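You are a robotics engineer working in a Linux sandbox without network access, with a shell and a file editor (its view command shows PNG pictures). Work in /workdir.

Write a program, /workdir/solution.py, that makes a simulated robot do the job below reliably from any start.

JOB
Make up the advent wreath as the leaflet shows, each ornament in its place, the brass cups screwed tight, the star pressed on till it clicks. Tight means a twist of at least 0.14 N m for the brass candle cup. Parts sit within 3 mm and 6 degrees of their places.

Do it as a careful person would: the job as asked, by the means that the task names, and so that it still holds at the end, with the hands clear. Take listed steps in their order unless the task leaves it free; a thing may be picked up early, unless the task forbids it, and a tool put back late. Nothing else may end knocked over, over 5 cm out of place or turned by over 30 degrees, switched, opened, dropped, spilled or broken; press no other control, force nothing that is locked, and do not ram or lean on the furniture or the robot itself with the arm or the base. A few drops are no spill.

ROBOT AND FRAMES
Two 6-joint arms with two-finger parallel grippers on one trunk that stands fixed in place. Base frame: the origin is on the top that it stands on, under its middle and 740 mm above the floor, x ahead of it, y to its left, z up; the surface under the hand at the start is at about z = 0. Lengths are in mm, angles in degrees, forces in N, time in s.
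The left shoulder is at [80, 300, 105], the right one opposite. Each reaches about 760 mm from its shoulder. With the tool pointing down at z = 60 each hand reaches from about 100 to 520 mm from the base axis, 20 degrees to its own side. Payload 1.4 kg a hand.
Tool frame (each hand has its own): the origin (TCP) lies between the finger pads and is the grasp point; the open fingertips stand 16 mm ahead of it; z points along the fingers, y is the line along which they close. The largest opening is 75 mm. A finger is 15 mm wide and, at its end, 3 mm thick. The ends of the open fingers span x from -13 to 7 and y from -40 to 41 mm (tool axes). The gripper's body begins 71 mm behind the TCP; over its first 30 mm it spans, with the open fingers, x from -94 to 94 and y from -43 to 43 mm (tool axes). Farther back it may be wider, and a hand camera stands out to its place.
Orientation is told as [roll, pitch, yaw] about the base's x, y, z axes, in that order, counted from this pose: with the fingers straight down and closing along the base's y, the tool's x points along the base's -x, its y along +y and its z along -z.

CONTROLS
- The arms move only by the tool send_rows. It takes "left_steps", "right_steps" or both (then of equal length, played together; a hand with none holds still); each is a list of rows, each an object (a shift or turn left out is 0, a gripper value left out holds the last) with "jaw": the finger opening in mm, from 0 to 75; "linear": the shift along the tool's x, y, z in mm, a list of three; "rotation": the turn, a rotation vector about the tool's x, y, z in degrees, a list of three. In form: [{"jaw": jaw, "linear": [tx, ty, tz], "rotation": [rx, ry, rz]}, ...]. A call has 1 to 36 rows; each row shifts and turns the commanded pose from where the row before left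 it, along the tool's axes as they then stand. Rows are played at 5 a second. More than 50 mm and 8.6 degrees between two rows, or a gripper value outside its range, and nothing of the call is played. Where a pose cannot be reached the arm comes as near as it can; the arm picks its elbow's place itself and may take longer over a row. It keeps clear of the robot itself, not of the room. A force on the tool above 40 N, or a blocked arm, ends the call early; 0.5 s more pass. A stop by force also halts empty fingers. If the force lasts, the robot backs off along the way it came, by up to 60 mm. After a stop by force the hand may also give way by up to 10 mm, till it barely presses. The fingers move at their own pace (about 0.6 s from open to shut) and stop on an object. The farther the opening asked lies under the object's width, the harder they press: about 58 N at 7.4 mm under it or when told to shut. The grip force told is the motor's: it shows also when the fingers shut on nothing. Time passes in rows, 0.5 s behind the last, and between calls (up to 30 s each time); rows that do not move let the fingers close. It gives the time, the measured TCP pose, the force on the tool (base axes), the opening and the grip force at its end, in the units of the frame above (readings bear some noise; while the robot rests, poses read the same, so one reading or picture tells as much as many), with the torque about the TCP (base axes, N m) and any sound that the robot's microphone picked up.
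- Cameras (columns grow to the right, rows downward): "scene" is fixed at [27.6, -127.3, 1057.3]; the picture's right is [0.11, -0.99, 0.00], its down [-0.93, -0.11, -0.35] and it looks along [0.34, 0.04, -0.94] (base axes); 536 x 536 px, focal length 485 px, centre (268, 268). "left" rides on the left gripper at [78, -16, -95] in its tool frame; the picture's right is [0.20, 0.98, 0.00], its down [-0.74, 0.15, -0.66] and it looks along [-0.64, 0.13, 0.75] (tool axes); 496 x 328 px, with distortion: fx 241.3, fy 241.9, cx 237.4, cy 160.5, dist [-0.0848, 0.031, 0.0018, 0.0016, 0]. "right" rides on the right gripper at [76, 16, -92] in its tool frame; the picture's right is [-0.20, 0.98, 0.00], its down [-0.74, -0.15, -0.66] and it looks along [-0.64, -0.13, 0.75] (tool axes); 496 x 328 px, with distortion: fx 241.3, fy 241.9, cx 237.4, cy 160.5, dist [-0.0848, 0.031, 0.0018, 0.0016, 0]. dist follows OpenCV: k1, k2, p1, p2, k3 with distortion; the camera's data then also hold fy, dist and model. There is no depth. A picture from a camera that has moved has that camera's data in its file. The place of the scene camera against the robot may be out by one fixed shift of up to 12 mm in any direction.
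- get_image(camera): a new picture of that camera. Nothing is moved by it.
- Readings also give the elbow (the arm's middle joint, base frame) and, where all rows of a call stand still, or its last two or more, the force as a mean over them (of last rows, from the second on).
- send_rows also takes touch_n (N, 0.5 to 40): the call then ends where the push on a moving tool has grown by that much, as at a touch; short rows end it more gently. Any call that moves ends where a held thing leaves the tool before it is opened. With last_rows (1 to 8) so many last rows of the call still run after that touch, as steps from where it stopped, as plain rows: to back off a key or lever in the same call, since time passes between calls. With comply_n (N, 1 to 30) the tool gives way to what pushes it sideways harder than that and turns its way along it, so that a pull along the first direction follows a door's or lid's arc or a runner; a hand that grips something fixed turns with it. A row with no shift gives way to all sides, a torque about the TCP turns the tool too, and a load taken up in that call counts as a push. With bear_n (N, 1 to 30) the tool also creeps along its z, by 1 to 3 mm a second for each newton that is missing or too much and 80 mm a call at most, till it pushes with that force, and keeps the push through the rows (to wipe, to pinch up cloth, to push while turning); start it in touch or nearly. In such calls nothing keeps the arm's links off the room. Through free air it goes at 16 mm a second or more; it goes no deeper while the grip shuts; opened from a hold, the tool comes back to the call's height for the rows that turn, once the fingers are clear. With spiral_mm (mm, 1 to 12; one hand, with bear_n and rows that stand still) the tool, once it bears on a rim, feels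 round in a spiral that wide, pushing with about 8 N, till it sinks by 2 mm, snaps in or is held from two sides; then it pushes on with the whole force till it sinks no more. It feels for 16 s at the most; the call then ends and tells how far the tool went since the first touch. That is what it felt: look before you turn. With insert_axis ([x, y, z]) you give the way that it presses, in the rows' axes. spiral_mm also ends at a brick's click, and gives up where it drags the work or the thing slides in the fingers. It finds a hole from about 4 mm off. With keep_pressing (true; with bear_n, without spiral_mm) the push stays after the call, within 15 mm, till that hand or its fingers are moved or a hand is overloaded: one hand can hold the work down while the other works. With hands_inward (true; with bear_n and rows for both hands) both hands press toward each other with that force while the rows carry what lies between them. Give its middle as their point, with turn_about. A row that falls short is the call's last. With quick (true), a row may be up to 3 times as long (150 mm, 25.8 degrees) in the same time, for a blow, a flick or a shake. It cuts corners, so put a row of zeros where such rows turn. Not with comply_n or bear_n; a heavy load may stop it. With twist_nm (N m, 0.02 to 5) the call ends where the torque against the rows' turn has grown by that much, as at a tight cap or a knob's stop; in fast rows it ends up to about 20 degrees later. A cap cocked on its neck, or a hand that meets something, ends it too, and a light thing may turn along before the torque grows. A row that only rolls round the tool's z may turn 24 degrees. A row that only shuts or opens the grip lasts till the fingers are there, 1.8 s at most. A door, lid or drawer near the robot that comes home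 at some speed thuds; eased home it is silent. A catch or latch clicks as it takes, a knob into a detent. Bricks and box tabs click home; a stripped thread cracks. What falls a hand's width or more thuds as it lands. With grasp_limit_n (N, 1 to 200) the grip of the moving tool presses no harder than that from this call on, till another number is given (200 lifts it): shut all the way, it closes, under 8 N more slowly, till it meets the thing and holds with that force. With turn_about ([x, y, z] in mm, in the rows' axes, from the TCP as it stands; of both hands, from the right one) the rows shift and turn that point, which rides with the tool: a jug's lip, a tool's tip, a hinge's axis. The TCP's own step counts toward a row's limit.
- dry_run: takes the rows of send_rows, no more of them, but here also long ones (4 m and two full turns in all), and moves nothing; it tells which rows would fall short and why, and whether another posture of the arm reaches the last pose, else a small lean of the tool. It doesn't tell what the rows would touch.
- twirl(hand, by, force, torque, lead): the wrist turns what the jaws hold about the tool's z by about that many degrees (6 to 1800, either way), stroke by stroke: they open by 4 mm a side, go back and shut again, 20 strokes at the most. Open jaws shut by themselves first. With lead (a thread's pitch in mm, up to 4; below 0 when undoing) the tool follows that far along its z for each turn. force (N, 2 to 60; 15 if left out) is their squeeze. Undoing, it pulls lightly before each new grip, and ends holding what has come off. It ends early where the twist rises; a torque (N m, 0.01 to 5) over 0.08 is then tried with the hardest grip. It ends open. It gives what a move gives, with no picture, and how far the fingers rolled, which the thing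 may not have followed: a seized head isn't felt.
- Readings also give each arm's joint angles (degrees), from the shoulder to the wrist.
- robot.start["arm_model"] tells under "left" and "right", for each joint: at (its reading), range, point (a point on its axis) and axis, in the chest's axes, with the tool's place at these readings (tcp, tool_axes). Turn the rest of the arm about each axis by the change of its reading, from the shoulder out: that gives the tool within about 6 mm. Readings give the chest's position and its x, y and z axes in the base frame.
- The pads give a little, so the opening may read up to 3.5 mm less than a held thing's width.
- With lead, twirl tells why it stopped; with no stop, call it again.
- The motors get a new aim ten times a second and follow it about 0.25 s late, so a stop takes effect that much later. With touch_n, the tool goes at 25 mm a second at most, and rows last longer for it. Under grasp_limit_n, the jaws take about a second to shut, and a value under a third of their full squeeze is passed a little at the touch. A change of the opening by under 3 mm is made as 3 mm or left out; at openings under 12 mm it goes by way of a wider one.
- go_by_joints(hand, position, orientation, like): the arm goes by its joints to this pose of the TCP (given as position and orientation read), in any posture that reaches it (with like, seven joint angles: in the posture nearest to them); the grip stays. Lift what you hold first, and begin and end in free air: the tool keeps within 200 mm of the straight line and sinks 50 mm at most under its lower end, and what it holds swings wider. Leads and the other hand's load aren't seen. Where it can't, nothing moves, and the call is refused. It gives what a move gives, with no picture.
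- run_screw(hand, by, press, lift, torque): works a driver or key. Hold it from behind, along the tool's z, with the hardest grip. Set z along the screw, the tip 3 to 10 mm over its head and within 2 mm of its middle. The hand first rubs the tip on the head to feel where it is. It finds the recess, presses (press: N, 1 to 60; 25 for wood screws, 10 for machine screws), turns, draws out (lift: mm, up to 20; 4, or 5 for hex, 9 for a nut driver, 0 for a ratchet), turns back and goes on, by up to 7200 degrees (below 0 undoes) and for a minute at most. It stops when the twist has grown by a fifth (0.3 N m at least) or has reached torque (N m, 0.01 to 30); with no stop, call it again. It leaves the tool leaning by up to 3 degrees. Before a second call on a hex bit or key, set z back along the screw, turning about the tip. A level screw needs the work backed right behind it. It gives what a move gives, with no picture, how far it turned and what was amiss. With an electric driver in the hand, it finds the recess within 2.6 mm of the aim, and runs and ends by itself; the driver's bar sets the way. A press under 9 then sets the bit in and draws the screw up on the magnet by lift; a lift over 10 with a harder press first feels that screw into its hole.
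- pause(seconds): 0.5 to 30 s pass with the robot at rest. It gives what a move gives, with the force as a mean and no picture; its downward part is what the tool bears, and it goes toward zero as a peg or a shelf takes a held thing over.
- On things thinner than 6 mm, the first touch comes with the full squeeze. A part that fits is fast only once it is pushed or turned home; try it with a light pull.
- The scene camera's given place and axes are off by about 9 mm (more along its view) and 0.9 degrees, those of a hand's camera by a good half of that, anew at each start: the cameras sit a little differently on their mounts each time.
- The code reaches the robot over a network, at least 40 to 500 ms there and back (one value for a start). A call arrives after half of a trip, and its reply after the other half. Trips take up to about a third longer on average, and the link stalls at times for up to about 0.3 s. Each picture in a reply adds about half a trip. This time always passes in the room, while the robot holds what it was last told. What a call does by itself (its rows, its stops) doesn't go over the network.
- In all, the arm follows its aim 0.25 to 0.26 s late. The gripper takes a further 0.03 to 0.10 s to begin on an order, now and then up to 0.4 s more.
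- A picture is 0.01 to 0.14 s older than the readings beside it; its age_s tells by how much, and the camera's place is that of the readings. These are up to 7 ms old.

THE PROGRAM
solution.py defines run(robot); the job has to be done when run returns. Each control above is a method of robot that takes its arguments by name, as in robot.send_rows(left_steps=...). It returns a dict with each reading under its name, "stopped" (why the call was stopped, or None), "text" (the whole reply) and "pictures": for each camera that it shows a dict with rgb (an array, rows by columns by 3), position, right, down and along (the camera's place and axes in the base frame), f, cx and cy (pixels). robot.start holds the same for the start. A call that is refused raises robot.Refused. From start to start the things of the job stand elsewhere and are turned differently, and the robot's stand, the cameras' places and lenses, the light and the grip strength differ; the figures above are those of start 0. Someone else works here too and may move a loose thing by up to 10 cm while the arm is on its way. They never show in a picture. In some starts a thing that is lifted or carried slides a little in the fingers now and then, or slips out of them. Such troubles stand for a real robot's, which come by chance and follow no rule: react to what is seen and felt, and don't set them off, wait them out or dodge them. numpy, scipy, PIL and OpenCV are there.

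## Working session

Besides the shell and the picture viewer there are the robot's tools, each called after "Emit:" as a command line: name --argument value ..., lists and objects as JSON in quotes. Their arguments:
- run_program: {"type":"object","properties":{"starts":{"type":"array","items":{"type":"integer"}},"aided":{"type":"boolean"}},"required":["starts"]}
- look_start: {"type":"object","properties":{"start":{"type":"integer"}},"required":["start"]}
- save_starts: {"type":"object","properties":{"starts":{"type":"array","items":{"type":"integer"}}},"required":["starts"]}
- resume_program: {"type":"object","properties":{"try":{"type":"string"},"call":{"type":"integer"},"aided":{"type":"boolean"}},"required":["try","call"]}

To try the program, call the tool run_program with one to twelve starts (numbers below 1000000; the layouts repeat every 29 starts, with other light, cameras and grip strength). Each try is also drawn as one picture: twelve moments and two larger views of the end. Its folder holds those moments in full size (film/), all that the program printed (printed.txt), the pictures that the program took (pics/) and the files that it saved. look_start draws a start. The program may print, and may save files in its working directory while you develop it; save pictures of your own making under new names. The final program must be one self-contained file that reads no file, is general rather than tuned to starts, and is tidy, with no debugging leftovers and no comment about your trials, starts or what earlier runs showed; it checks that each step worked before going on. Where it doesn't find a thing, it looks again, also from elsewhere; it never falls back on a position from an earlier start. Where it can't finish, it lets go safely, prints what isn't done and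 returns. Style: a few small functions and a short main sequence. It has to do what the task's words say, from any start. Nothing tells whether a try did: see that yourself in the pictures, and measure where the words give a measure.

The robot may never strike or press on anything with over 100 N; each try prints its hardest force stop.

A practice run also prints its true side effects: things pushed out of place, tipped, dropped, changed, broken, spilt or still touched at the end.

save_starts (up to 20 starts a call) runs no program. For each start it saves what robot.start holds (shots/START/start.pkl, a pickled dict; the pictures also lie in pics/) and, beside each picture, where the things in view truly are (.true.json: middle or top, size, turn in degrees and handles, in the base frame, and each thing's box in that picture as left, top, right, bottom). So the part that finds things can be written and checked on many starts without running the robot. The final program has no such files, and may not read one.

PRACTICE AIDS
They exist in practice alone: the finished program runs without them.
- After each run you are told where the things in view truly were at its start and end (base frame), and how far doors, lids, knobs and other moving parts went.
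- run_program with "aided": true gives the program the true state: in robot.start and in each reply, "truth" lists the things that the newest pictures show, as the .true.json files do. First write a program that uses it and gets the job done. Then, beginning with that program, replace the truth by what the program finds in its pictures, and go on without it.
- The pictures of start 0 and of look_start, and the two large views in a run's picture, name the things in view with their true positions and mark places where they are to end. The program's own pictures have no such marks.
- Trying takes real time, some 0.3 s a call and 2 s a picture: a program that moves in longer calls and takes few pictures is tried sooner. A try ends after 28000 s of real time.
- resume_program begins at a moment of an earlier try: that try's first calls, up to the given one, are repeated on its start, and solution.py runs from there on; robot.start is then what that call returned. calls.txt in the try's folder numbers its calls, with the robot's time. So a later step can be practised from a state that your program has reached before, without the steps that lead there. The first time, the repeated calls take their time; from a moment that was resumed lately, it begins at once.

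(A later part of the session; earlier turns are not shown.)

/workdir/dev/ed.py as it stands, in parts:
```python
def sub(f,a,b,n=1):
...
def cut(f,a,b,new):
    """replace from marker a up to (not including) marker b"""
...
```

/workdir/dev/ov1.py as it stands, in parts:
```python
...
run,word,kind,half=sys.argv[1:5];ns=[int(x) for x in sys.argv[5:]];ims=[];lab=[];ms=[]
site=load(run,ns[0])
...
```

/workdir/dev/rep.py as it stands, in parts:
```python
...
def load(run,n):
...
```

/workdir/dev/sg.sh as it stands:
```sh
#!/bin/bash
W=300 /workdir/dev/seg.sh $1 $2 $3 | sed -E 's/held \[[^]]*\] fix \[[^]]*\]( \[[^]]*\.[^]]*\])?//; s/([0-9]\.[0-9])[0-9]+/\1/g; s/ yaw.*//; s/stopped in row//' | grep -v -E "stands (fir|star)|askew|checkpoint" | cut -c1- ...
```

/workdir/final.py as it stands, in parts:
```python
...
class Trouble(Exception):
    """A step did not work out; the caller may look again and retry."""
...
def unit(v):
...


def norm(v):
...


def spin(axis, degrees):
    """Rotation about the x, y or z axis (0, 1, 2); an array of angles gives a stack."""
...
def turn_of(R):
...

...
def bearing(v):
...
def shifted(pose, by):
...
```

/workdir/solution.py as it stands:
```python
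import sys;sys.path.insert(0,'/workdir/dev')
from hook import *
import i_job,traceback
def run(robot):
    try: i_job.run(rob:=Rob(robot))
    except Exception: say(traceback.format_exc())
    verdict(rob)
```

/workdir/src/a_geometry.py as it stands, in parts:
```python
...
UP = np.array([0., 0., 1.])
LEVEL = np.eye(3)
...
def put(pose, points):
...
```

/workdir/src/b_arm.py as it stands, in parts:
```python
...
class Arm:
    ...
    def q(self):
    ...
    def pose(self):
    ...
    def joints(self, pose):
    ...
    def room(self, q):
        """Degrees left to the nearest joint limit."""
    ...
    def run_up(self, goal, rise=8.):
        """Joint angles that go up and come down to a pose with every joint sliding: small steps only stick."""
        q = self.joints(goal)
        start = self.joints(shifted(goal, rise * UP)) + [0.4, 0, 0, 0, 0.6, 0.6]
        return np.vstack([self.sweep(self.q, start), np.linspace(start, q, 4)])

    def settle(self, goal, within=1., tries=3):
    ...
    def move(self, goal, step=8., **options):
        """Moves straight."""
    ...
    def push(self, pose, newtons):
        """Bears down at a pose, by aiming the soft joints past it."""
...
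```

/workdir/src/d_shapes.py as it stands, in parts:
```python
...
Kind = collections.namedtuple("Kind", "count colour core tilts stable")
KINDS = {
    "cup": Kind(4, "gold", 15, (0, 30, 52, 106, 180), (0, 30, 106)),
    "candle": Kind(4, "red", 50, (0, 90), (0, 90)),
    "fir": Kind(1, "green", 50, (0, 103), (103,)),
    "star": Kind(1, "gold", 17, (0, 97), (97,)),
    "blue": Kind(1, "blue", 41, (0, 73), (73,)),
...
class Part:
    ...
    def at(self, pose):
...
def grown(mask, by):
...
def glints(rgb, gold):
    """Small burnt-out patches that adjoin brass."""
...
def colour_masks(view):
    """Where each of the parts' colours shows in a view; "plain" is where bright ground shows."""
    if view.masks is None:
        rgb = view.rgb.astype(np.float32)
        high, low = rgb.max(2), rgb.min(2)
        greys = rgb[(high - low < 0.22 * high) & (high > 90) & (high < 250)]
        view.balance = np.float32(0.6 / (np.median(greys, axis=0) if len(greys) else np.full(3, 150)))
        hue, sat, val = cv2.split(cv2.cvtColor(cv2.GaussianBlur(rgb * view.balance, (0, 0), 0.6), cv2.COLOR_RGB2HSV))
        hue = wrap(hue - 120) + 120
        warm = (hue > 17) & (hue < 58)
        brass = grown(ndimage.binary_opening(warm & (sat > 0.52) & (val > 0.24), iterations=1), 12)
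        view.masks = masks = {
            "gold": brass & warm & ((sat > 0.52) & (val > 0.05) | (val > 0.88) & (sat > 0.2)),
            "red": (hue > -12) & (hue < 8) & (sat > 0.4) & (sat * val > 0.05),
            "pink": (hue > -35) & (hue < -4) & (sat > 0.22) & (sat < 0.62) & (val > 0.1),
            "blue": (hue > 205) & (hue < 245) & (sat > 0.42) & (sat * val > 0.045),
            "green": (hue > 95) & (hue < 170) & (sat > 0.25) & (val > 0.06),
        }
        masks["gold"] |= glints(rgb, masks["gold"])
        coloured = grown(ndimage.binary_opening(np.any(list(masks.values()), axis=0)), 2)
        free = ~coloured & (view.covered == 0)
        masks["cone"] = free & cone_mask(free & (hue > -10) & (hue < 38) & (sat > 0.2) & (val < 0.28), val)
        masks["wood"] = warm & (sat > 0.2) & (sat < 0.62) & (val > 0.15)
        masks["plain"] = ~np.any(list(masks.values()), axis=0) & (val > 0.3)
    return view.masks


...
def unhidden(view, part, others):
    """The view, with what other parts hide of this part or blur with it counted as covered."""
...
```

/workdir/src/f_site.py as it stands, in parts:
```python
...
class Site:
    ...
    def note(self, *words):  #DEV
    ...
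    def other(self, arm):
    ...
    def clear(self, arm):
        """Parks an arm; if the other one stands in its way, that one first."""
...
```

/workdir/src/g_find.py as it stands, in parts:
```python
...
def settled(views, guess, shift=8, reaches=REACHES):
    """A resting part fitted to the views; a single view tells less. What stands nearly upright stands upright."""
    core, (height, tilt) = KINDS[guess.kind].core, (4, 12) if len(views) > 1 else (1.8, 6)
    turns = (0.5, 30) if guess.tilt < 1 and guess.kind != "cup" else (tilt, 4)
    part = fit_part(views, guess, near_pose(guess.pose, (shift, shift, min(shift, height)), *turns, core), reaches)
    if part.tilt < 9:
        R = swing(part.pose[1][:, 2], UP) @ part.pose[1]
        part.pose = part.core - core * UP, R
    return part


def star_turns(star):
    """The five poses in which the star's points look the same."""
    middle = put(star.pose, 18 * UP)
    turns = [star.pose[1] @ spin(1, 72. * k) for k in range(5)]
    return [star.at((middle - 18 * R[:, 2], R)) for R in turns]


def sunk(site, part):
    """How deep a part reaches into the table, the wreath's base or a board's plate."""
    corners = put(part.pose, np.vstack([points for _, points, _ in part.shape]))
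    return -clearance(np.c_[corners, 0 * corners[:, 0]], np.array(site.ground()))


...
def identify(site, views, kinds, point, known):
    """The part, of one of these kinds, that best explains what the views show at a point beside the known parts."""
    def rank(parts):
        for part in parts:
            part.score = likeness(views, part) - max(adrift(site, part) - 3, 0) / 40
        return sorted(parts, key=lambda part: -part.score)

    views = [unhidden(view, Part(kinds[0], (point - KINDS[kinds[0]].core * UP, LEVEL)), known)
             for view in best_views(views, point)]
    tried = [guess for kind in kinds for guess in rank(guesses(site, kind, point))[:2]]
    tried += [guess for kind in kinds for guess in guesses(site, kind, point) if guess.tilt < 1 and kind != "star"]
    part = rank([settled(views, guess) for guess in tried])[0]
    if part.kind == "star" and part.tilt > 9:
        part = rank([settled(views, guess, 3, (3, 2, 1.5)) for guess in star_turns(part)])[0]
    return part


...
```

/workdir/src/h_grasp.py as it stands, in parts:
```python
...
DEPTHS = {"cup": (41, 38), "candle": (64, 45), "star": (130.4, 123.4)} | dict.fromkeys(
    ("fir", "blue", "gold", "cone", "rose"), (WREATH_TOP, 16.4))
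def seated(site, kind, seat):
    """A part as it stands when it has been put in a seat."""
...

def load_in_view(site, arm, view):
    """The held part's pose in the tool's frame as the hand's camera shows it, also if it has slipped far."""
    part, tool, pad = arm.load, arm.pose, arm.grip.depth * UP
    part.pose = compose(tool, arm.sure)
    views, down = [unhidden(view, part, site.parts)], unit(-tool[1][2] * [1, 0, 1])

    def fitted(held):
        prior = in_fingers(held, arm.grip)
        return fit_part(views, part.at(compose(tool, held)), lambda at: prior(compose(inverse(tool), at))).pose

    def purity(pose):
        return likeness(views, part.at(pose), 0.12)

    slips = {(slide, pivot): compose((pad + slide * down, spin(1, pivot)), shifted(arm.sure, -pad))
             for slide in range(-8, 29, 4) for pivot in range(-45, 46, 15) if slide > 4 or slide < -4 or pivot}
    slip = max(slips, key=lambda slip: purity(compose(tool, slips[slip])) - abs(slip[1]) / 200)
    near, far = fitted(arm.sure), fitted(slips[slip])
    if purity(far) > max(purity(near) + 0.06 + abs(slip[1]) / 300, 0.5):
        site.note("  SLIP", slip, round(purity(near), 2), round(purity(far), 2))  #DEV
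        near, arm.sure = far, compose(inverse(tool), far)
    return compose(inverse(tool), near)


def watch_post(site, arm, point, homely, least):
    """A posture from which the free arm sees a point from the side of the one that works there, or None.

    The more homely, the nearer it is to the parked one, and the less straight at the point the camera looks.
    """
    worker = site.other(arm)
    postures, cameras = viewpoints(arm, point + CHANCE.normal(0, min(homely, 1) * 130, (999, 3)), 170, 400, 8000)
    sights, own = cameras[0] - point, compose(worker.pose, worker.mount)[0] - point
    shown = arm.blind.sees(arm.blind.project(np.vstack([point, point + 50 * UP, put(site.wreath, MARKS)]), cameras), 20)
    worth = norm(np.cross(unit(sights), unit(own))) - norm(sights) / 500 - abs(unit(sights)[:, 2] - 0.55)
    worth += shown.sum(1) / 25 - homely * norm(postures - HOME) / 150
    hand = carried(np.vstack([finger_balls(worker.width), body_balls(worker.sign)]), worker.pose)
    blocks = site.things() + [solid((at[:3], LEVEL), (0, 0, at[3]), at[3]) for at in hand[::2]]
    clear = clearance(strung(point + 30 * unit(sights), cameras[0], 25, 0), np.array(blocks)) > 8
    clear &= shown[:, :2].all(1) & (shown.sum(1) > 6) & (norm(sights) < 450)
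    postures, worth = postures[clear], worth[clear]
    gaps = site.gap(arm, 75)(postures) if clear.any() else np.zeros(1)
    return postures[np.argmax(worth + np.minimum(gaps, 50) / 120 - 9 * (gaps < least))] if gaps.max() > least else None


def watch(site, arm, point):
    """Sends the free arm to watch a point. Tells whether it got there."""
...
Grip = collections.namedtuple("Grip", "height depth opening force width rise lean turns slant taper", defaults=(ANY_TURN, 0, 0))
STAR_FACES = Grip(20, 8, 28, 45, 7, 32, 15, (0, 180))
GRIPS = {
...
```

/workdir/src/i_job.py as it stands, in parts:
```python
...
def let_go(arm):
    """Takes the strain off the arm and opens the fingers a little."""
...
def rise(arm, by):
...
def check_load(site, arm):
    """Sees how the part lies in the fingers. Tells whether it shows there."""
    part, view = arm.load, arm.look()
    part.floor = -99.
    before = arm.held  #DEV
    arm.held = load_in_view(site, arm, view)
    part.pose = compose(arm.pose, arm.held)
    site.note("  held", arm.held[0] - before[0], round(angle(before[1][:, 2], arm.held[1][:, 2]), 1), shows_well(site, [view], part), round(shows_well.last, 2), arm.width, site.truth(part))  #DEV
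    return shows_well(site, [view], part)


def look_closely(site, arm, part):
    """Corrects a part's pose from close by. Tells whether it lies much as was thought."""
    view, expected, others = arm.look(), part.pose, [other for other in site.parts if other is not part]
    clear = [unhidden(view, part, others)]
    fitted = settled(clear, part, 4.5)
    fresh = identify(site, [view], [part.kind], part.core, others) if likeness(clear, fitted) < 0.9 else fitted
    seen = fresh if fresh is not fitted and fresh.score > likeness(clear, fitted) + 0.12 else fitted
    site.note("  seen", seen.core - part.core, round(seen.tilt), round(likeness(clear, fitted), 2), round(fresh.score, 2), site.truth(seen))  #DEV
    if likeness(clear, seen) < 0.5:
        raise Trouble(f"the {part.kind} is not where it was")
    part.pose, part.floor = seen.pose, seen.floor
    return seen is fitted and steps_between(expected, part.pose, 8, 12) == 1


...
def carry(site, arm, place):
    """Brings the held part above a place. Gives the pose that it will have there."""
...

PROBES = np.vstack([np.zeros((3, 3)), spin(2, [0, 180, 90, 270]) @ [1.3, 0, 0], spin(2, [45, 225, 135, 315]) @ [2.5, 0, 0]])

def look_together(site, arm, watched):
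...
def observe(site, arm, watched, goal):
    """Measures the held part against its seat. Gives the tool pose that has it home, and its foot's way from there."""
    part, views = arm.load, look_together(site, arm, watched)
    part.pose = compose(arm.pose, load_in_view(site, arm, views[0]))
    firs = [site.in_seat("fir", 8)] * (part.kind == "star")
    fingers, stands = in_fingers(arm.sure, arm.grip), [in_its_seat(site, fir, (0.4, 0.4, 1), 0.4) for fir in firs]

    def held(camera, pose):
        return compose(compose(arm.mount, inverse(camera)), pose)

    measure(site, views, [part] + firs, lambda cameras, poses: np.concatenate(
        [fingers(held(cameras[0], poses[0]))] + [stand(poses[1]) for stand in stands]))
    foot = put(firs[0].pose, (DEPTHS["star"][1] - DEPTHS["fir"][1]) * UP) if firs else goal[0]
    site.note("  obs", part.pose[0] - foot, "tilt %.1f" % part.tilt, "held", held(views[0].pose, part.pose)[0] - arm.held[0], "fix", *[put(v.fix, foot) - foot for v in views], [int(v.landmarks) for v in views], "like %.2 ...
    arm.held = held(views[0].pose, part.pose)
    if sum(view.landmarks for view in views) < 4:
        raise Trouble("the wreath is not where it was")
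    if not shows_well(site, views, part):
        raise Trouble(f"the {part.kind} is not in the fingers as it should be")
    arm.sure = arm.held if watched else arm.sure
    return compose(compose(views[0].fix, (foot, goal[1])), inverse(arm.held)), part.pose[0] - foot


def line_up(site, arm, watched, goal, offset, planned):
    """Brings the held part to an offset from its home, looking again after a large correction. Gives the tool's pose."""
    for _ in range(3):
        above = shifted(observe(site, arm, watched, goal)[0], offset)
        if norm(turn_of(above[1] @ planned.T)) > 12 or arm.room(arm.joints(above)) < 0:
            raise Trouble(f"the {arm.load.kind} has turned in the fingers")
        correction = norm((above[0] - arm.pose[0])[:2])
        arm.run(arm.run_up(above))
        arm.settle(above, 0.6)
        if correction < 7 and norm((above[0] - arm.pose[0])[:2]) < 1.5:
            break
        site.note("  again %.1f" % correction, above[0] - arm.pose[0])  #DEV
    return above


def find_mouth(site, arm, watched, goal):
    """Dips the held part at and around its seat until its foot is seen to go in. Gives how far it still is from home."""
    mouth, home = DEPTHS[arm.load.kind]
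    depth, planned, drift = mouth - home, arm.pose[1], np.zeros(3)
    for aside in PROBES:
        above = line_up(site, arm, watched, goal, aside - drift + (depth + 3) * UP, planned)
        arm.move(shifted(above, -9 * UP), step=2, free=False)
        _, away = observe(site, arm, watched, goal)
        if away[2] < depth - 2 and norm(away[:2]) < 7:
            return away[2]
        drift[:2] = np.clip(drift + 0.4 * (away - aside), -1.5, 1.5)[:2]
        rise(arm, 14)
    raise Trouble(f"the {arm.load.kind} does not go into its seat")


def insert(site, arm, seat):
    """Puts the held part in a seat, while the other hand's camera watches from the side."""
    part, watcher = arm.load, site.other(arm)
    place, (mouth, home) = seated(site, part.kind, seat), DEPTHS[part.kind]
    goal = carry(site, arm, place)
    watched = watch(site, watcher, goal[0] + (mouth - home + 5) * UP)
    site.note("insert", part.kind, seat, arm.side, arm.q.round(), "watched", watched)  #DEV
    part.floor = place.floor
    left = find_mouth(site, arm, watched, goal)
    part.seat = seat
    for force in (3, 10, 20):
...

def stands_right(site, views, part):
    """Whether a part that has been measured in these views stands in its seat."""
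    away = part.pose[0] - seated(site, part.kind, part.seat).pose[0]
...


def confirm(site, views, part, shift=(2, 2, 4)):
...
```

View /workdir/view/a.png

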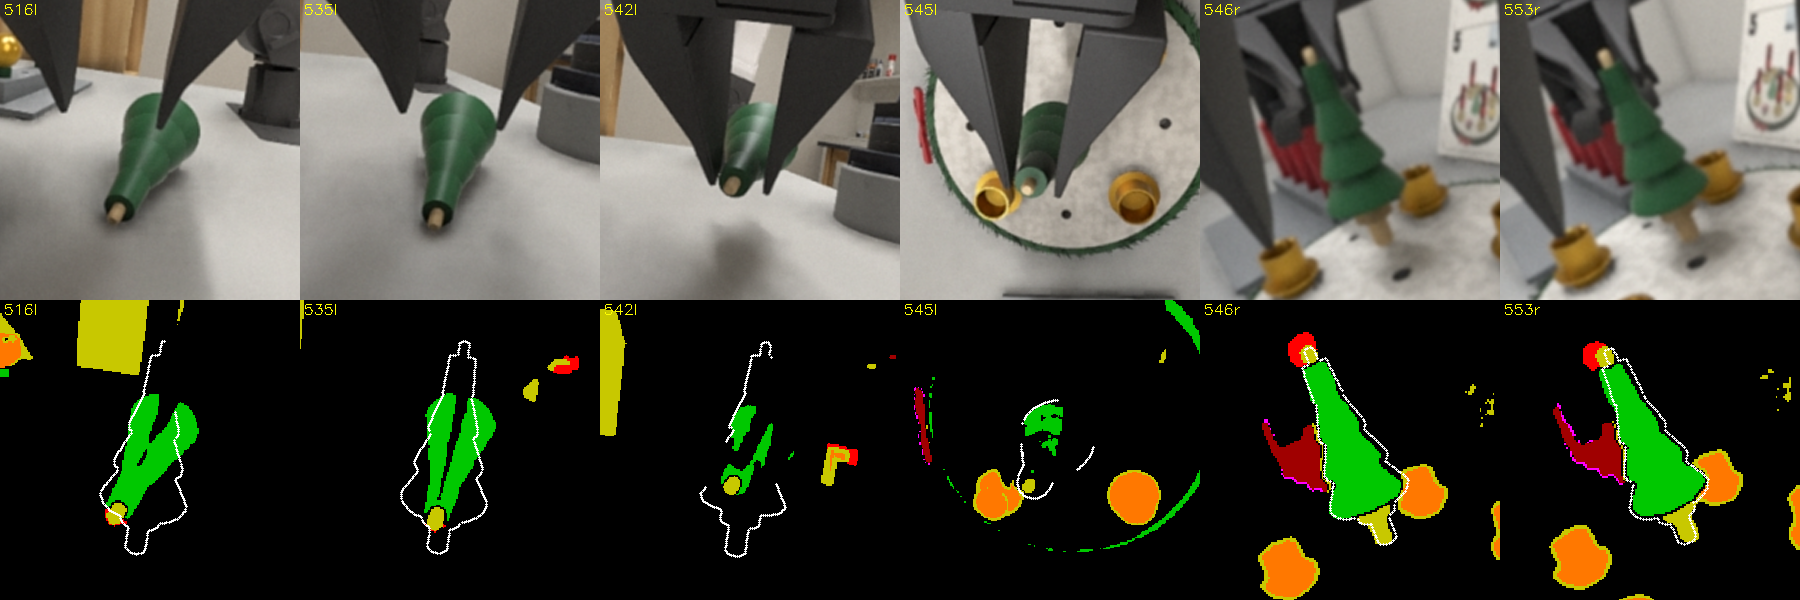

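```bash
cd /workdir; cat > /tmp/e6.py <<'EOF'
import sys; sys.path.insert(0,'/workdir/dev')
from ed import *
# green sheen
sub('d_shapes.py','''        masks["gold"] |= glints(rgb, masks["gold"])
''','''        masks["gold"] |= glints(rgb, masks["gold"])
        masks["green"] |= ~grown(~grown(masks["green"], 8), 9) & (hue > 85) & (hue < 180) & (sat > 0.07)
''')
# wider search
cut('g_find.py','def star_turns','def sunk','''def lookalikes(part):
    """Poses that are easily mistaken for this one: tipped a little, or with another of the star's points up."""
    middle = put(part.pose, KINDS[part.kind].core * UP)
    turns = spin(1, np.arange(0, 360, 72 if part.kind == "star" else 360))
    tips = [LEVEL, *spin(0, [-22, 22]), *spin(1, [-22, 22])]
    return [part.at((middle - KINDS[part.kind].core * R[:, 2], R)) for R in (tip @ part.pose[1] @ R for tip in tips for R in turns)]


''')
sub('d_shapes.py','"star": Kind(1, "gold", 17,','"star": Kind(1, "gold", 18,')
sub('g_find.py','''    if part.kind == "star" and part.tilt > 9:
        part = rank([settled(views, guess, 3, (3, 2, 1.5)) for guess in star_turns(part)])[0]
''','''    if part.tilt > 9 and part.score > 0.3:
        part = rank([part] + [settled(views, guess, 3, (4, 3, 2, 1.5)) for guess in lookalikes(part)])[0]
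''')
sub('g_find.py','else (1.8, 6)','else (2.4, 6)')
sub('i_job.py','settled(clear, part, 4.5)','settled(clear, part, 3.2)')
sub('h_grasp.py','STAR_FACES = Grip(20, 8,','STAR_FACES = Grip(22.5, 8,')
# slips from both views
sub('h_grasp.py','''def load_in_view(site, arm, view):
    """The held part's pose in the tool's frame as the hand's camera shows it, also if it has slipped far."""''','''def load_in_view(site, arm, views):
    """The held part's pose in the tool's frame as the views show it, also if it has slipped far."""''')
sub('h_grasp.py','views, down = [unhidden(view, part, site.parts)], unit','views, down = [unhidden(view, part, site.parts) for view in views], unit')
sub('h_grasp.py','if purity(far) > max(purity(near) + 0.06 + abs(slip[1]) / 300, 0.5):','if purity(far) > max(purity(near) + 0.1 + abs(slip[1]) / 300, 0.65):')
sub('i_job.py','arm.held = load_in_view(site, arm, view)','arm.held = load_in_view(site, arm, [view])')
sub('i_job.py','load_in_view(site, arm, views[0])','load_in_view(site, arm, views)')
# watcher from the side
sub('h_grasp.py','''    worth = norm(np.cross(unit(sights), unit(own))) - norm(sights) / 500 - abs(unit(sights)[:, 2] - 0.55)
''','''    worth = 0.7 * norm(np.cross(unit(sights), unit(own))) + 0.7 * abs(np.sin(np.radians(bearing(sights) - bearing(own))))
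    worth -= norm(sights) / 500 + abs(unit(sights)[:, 2] - 0.55)
''')
# run-up
sub('b_arm.py','''        start = self.joints(shifted(goal, rise * UP)) + [0.4, 0, 0, 0, 0.6, 0.6]
''','''        start = self.joints(shifted(goal, rise * UP)) + [0.8 if self.load else 0.4, 0, 0, 0, 0.6, 0.6]
''')
# visual servo at the mouth
sub('i_job.py','PROBES = np.vstack([np.zeros((3, 3)), spin(2, [0, 180, 90, 270]) @ [1.3, 0, 0], spin(2, [45, 225, 135, 315]) @ [2.5, 0, 0]])',
 'PROBES = np.vstack([np.zeros((3, 3)), spin(2, [0, 180, 90, 270]) @ [1.5, 0, 0], spin(2, [45, 225, 135, 315]) @ [2.8, 0, 0]])')
cut('i_job.py','def line_up','def stands_right','''def line_up(site, arm, watched, goal, offset, planned):
    """Corrects the held part's place until its foot is seen at an offset from home. Gives its height above home."""
    for allowed in (0.7, 0.7, 0.9, 1.1, 1.4, 1.8, 2.5):
        tool, away = observe(site, arm, watched, goal)
        if norm((away - offset)[:2]) < allowed and -3 < (away - offset)[2] < 5 and arm.load.tilt < 2 + allowed:
            return away[2]
        above = shifted(tool, offset)
        if norm(turn_of(above[1] @ planned.T)) > 14 or arm.room(arm.joints(above)) < 0:
            raise Trouble(f"the {arm.load.kind} has turned in the fingers")
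        arm.run(arm.run_up(above))
        arm.settle(above, 1., 1)
    return offset[2]


def feed(site, arm, watched, goal, height, depth):
    """Lowers the held part from a height above home and pushes it there. Tells whether it is seen to go in."""
    arm.move(shifted(arm.pose, (depth - 5 - height) * UP), step=2, free=False)
    for force, least in ((3, 1.8), (10, min(depth / 3, 6)), (20, min(depth / 3, 6))):
        _, away = observe(site, arm, watched, goal)
        if away[2] > depth - least or norm(away[:2]) > 7:
            return False
        if away[2] < 1.2 or arm.load.kind == "cup":
            break
        end = shifted(arm.pose, -away[2] * UP)
        arm.move(end, step=3, free=False)
        arm.push(end, force)
    return True


def find_mouth(site, arm, watched, goal):
    """Dips the held part at and around its seat until it goes in."""
    depth, planned = np.subtract(*DEPTHS[arm.load.kind]), arm.pose[1]
    for aside in PROBES:
        height = line_up(site, arm, watched, goal, aside + (depth + 4) * UP, planned)
        site.note("  dip")  #DEV
        if feed(site, arm, watched, goal, height, depth):
            return
        rise(arm, 12)
    raise Trouble(f"the {arm.load.kind} does not go into its seat")


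def insert(site, arm, seat):
    """Puts the held part in a seat, while the other hand's camera watches from the side."""
    part, watcher = arm.load, site.other(arm)
    place, (mouth, home) = seated(site, part.kind, seat), DEPTHS[part.kind]
    goal = carry(site, arm, place)
    watched = watch(site, watcher, goal[0] + (mouth - home + 5) * UP)
    site.note("insert", part.kind, seat, arm.side, arm.q.round(), "watched", watched)  #DEV
    part.floor = place.floor
    find_mouth(site, arm, watched, goal)
    part.seat = seat
    let_go(arm)
    rise(arm, arm.grip.rise)
    confirm(site, look_together(site, arm, watched), part)
    site.clear(watcher)


''')
EOF
python /tmp/e6.py; grep -n "star_turns\|18 \* UP" src/*.py | cut -c1-150; cd dev; python ov1.py 033_start24 fir fir 80 516 535 542 545 546 553
```

```text
src/h_grasp.py:159:    slanted = compose((18 * UP, spin(0, grip.slant)), ((grip.height - 18) * UP - axes @ [0, 0, grip.depth], axes))
```

View /workdir/view/a.png

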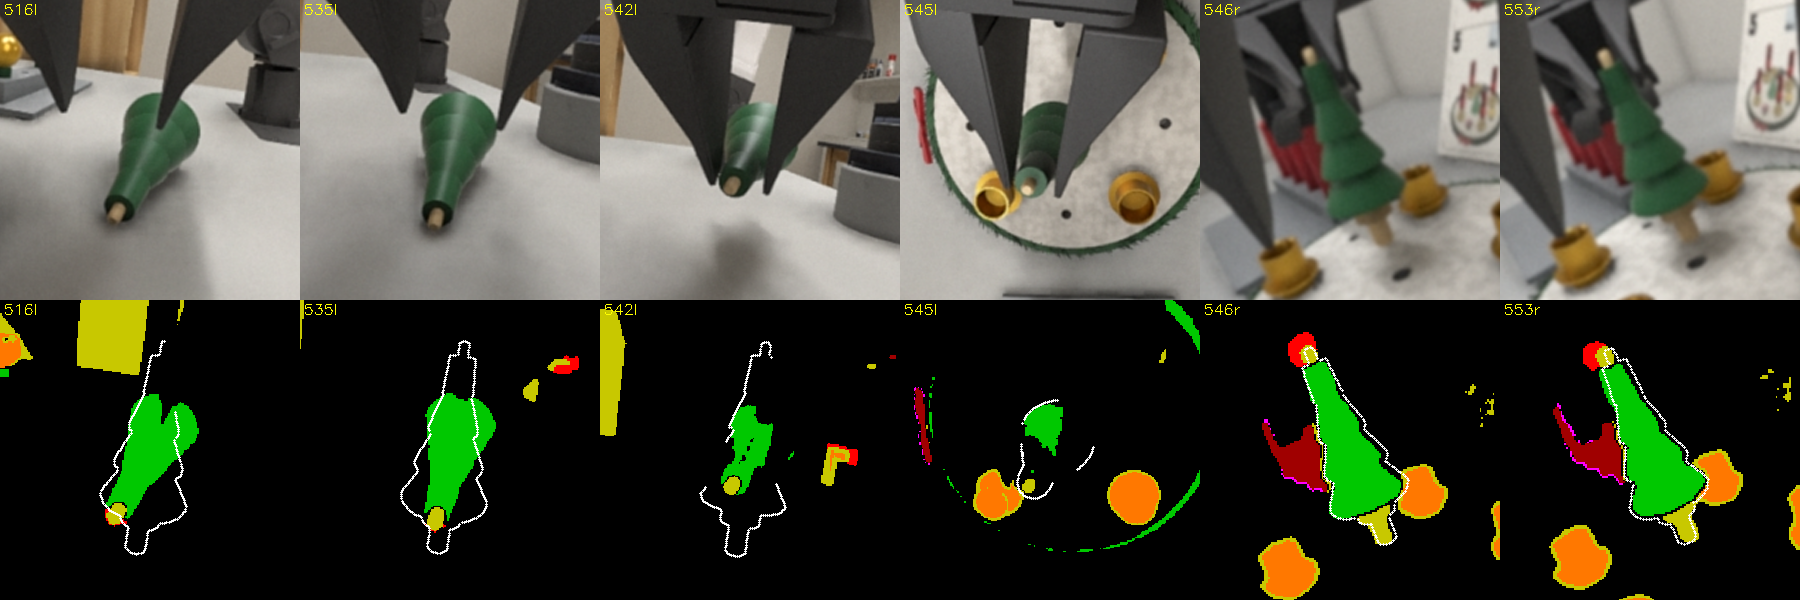

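```bash
cd /workdir; ls; wc -l src/*.py; ls dev; cat dev/final.py; cat dev/mk.py
```

```text
dev
final.py
pics
runs
shots
solution.py
src
start0
view
   205 src/a_geometry.py
   182 src/b_arm.py
   127 src/c_wreath.py
   295 src/d_shapes.py
   149 src/e_plan.py
   199 src/f_site.py
   190 src/g_find.py
   261 src/h_grasp.py
   502 src/i_job.py
  2110 total
V_005_start10.pkl
V_005_start21.pkl
V_005_start4.pkl
__pycache__
an0.py
armlib.py
az1.py
cal0.py
cal1.py
cal2.py
cal3.py
cal4.py
cal5.py
cal6.py
cal7.py
cal8.py
calls.py
cn0.py
cn1.py
cn2.py
cn3.py
cn4.py
col0.py
cr1.py
cr2.py
crops.py
data.py
det.py
det2.py
e0.py
e1.py
ed.py
edge0.py
exp.py
fi1.py
final.py
fing0.py
fit0.py
fr0.py
gam0.py
hm0.py
hm1.py
hook.py
jt0.py
jt1.py
jt2.py
kin.py
lf1.py
lf2.py
lf3.py
log.sh
mk.py
mont.py
msk.py
obs.pkl
obs2.pkl
offline.py
ov1.py
own0.py
own1.py
pics.py
pl1.py
pl2.py
pl3.py
pl3b.py
plan0.py
plan1.py
plan2.py
ps1.py
rep.py
seg.sh
sg.sh
shp.py
shp2.py
st0.py
st1.py
st2.py
st5.py
st6.py
star0.py
stiff.py
sum.sh
sv1.py
t1.py
t2.py
t3.py
t4.py
tile.py
tips0.py
wp1.py
wp2.py
"""assembles the self-contained program"""
import glob,re,sys
out=[]
for f in sorted(glob.glob('/workdir/src/[a-i]_*.py')):
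    lines=[l.rstrip('\n') for l in open(f)]
    lines=[re.sub(r'#FINAL ','',l) for l in lines if '#DEV' not in l and not re.match(r'from [a-i]_\w+ import \*',l)]
    out.append('\n'.join(lines).strip('\n'))
s='\n\n\n'.join(out)+'\n'
s=re.sub(r'\n\n\n+(    def )',r'\n\n\1',s);s=re.sub(r'\n{4,}','\n\n\n',s)
open(sys.argv[1] if len(sys.argv)>1 else '/workdir/final.py','w').write(s)
compile(s,'final','exec');print(len(s.splitlines()),'lines')
"""writes the development stub, with a frozen copy of the sources: mk.py [RUN CALL]"""
import sys
body="i_job.run(rob:=Rob(robot))"
if len(sys.argv)>2: body=f"site=restore(robot,'{sys.argv[1]}',{sys.argv[2]});rob=site.arms[0].robot;i_job.work(site)"
open('/workdir/solution.py','w').write(f"""import sys;sys.path.insert(0,'/workdir/dev')
from hook import *
import i_job,traceback
def run(robot):
    try: {body}
    except Exception: say(traceback.format_exc())
    verdict(rob)
""")
```

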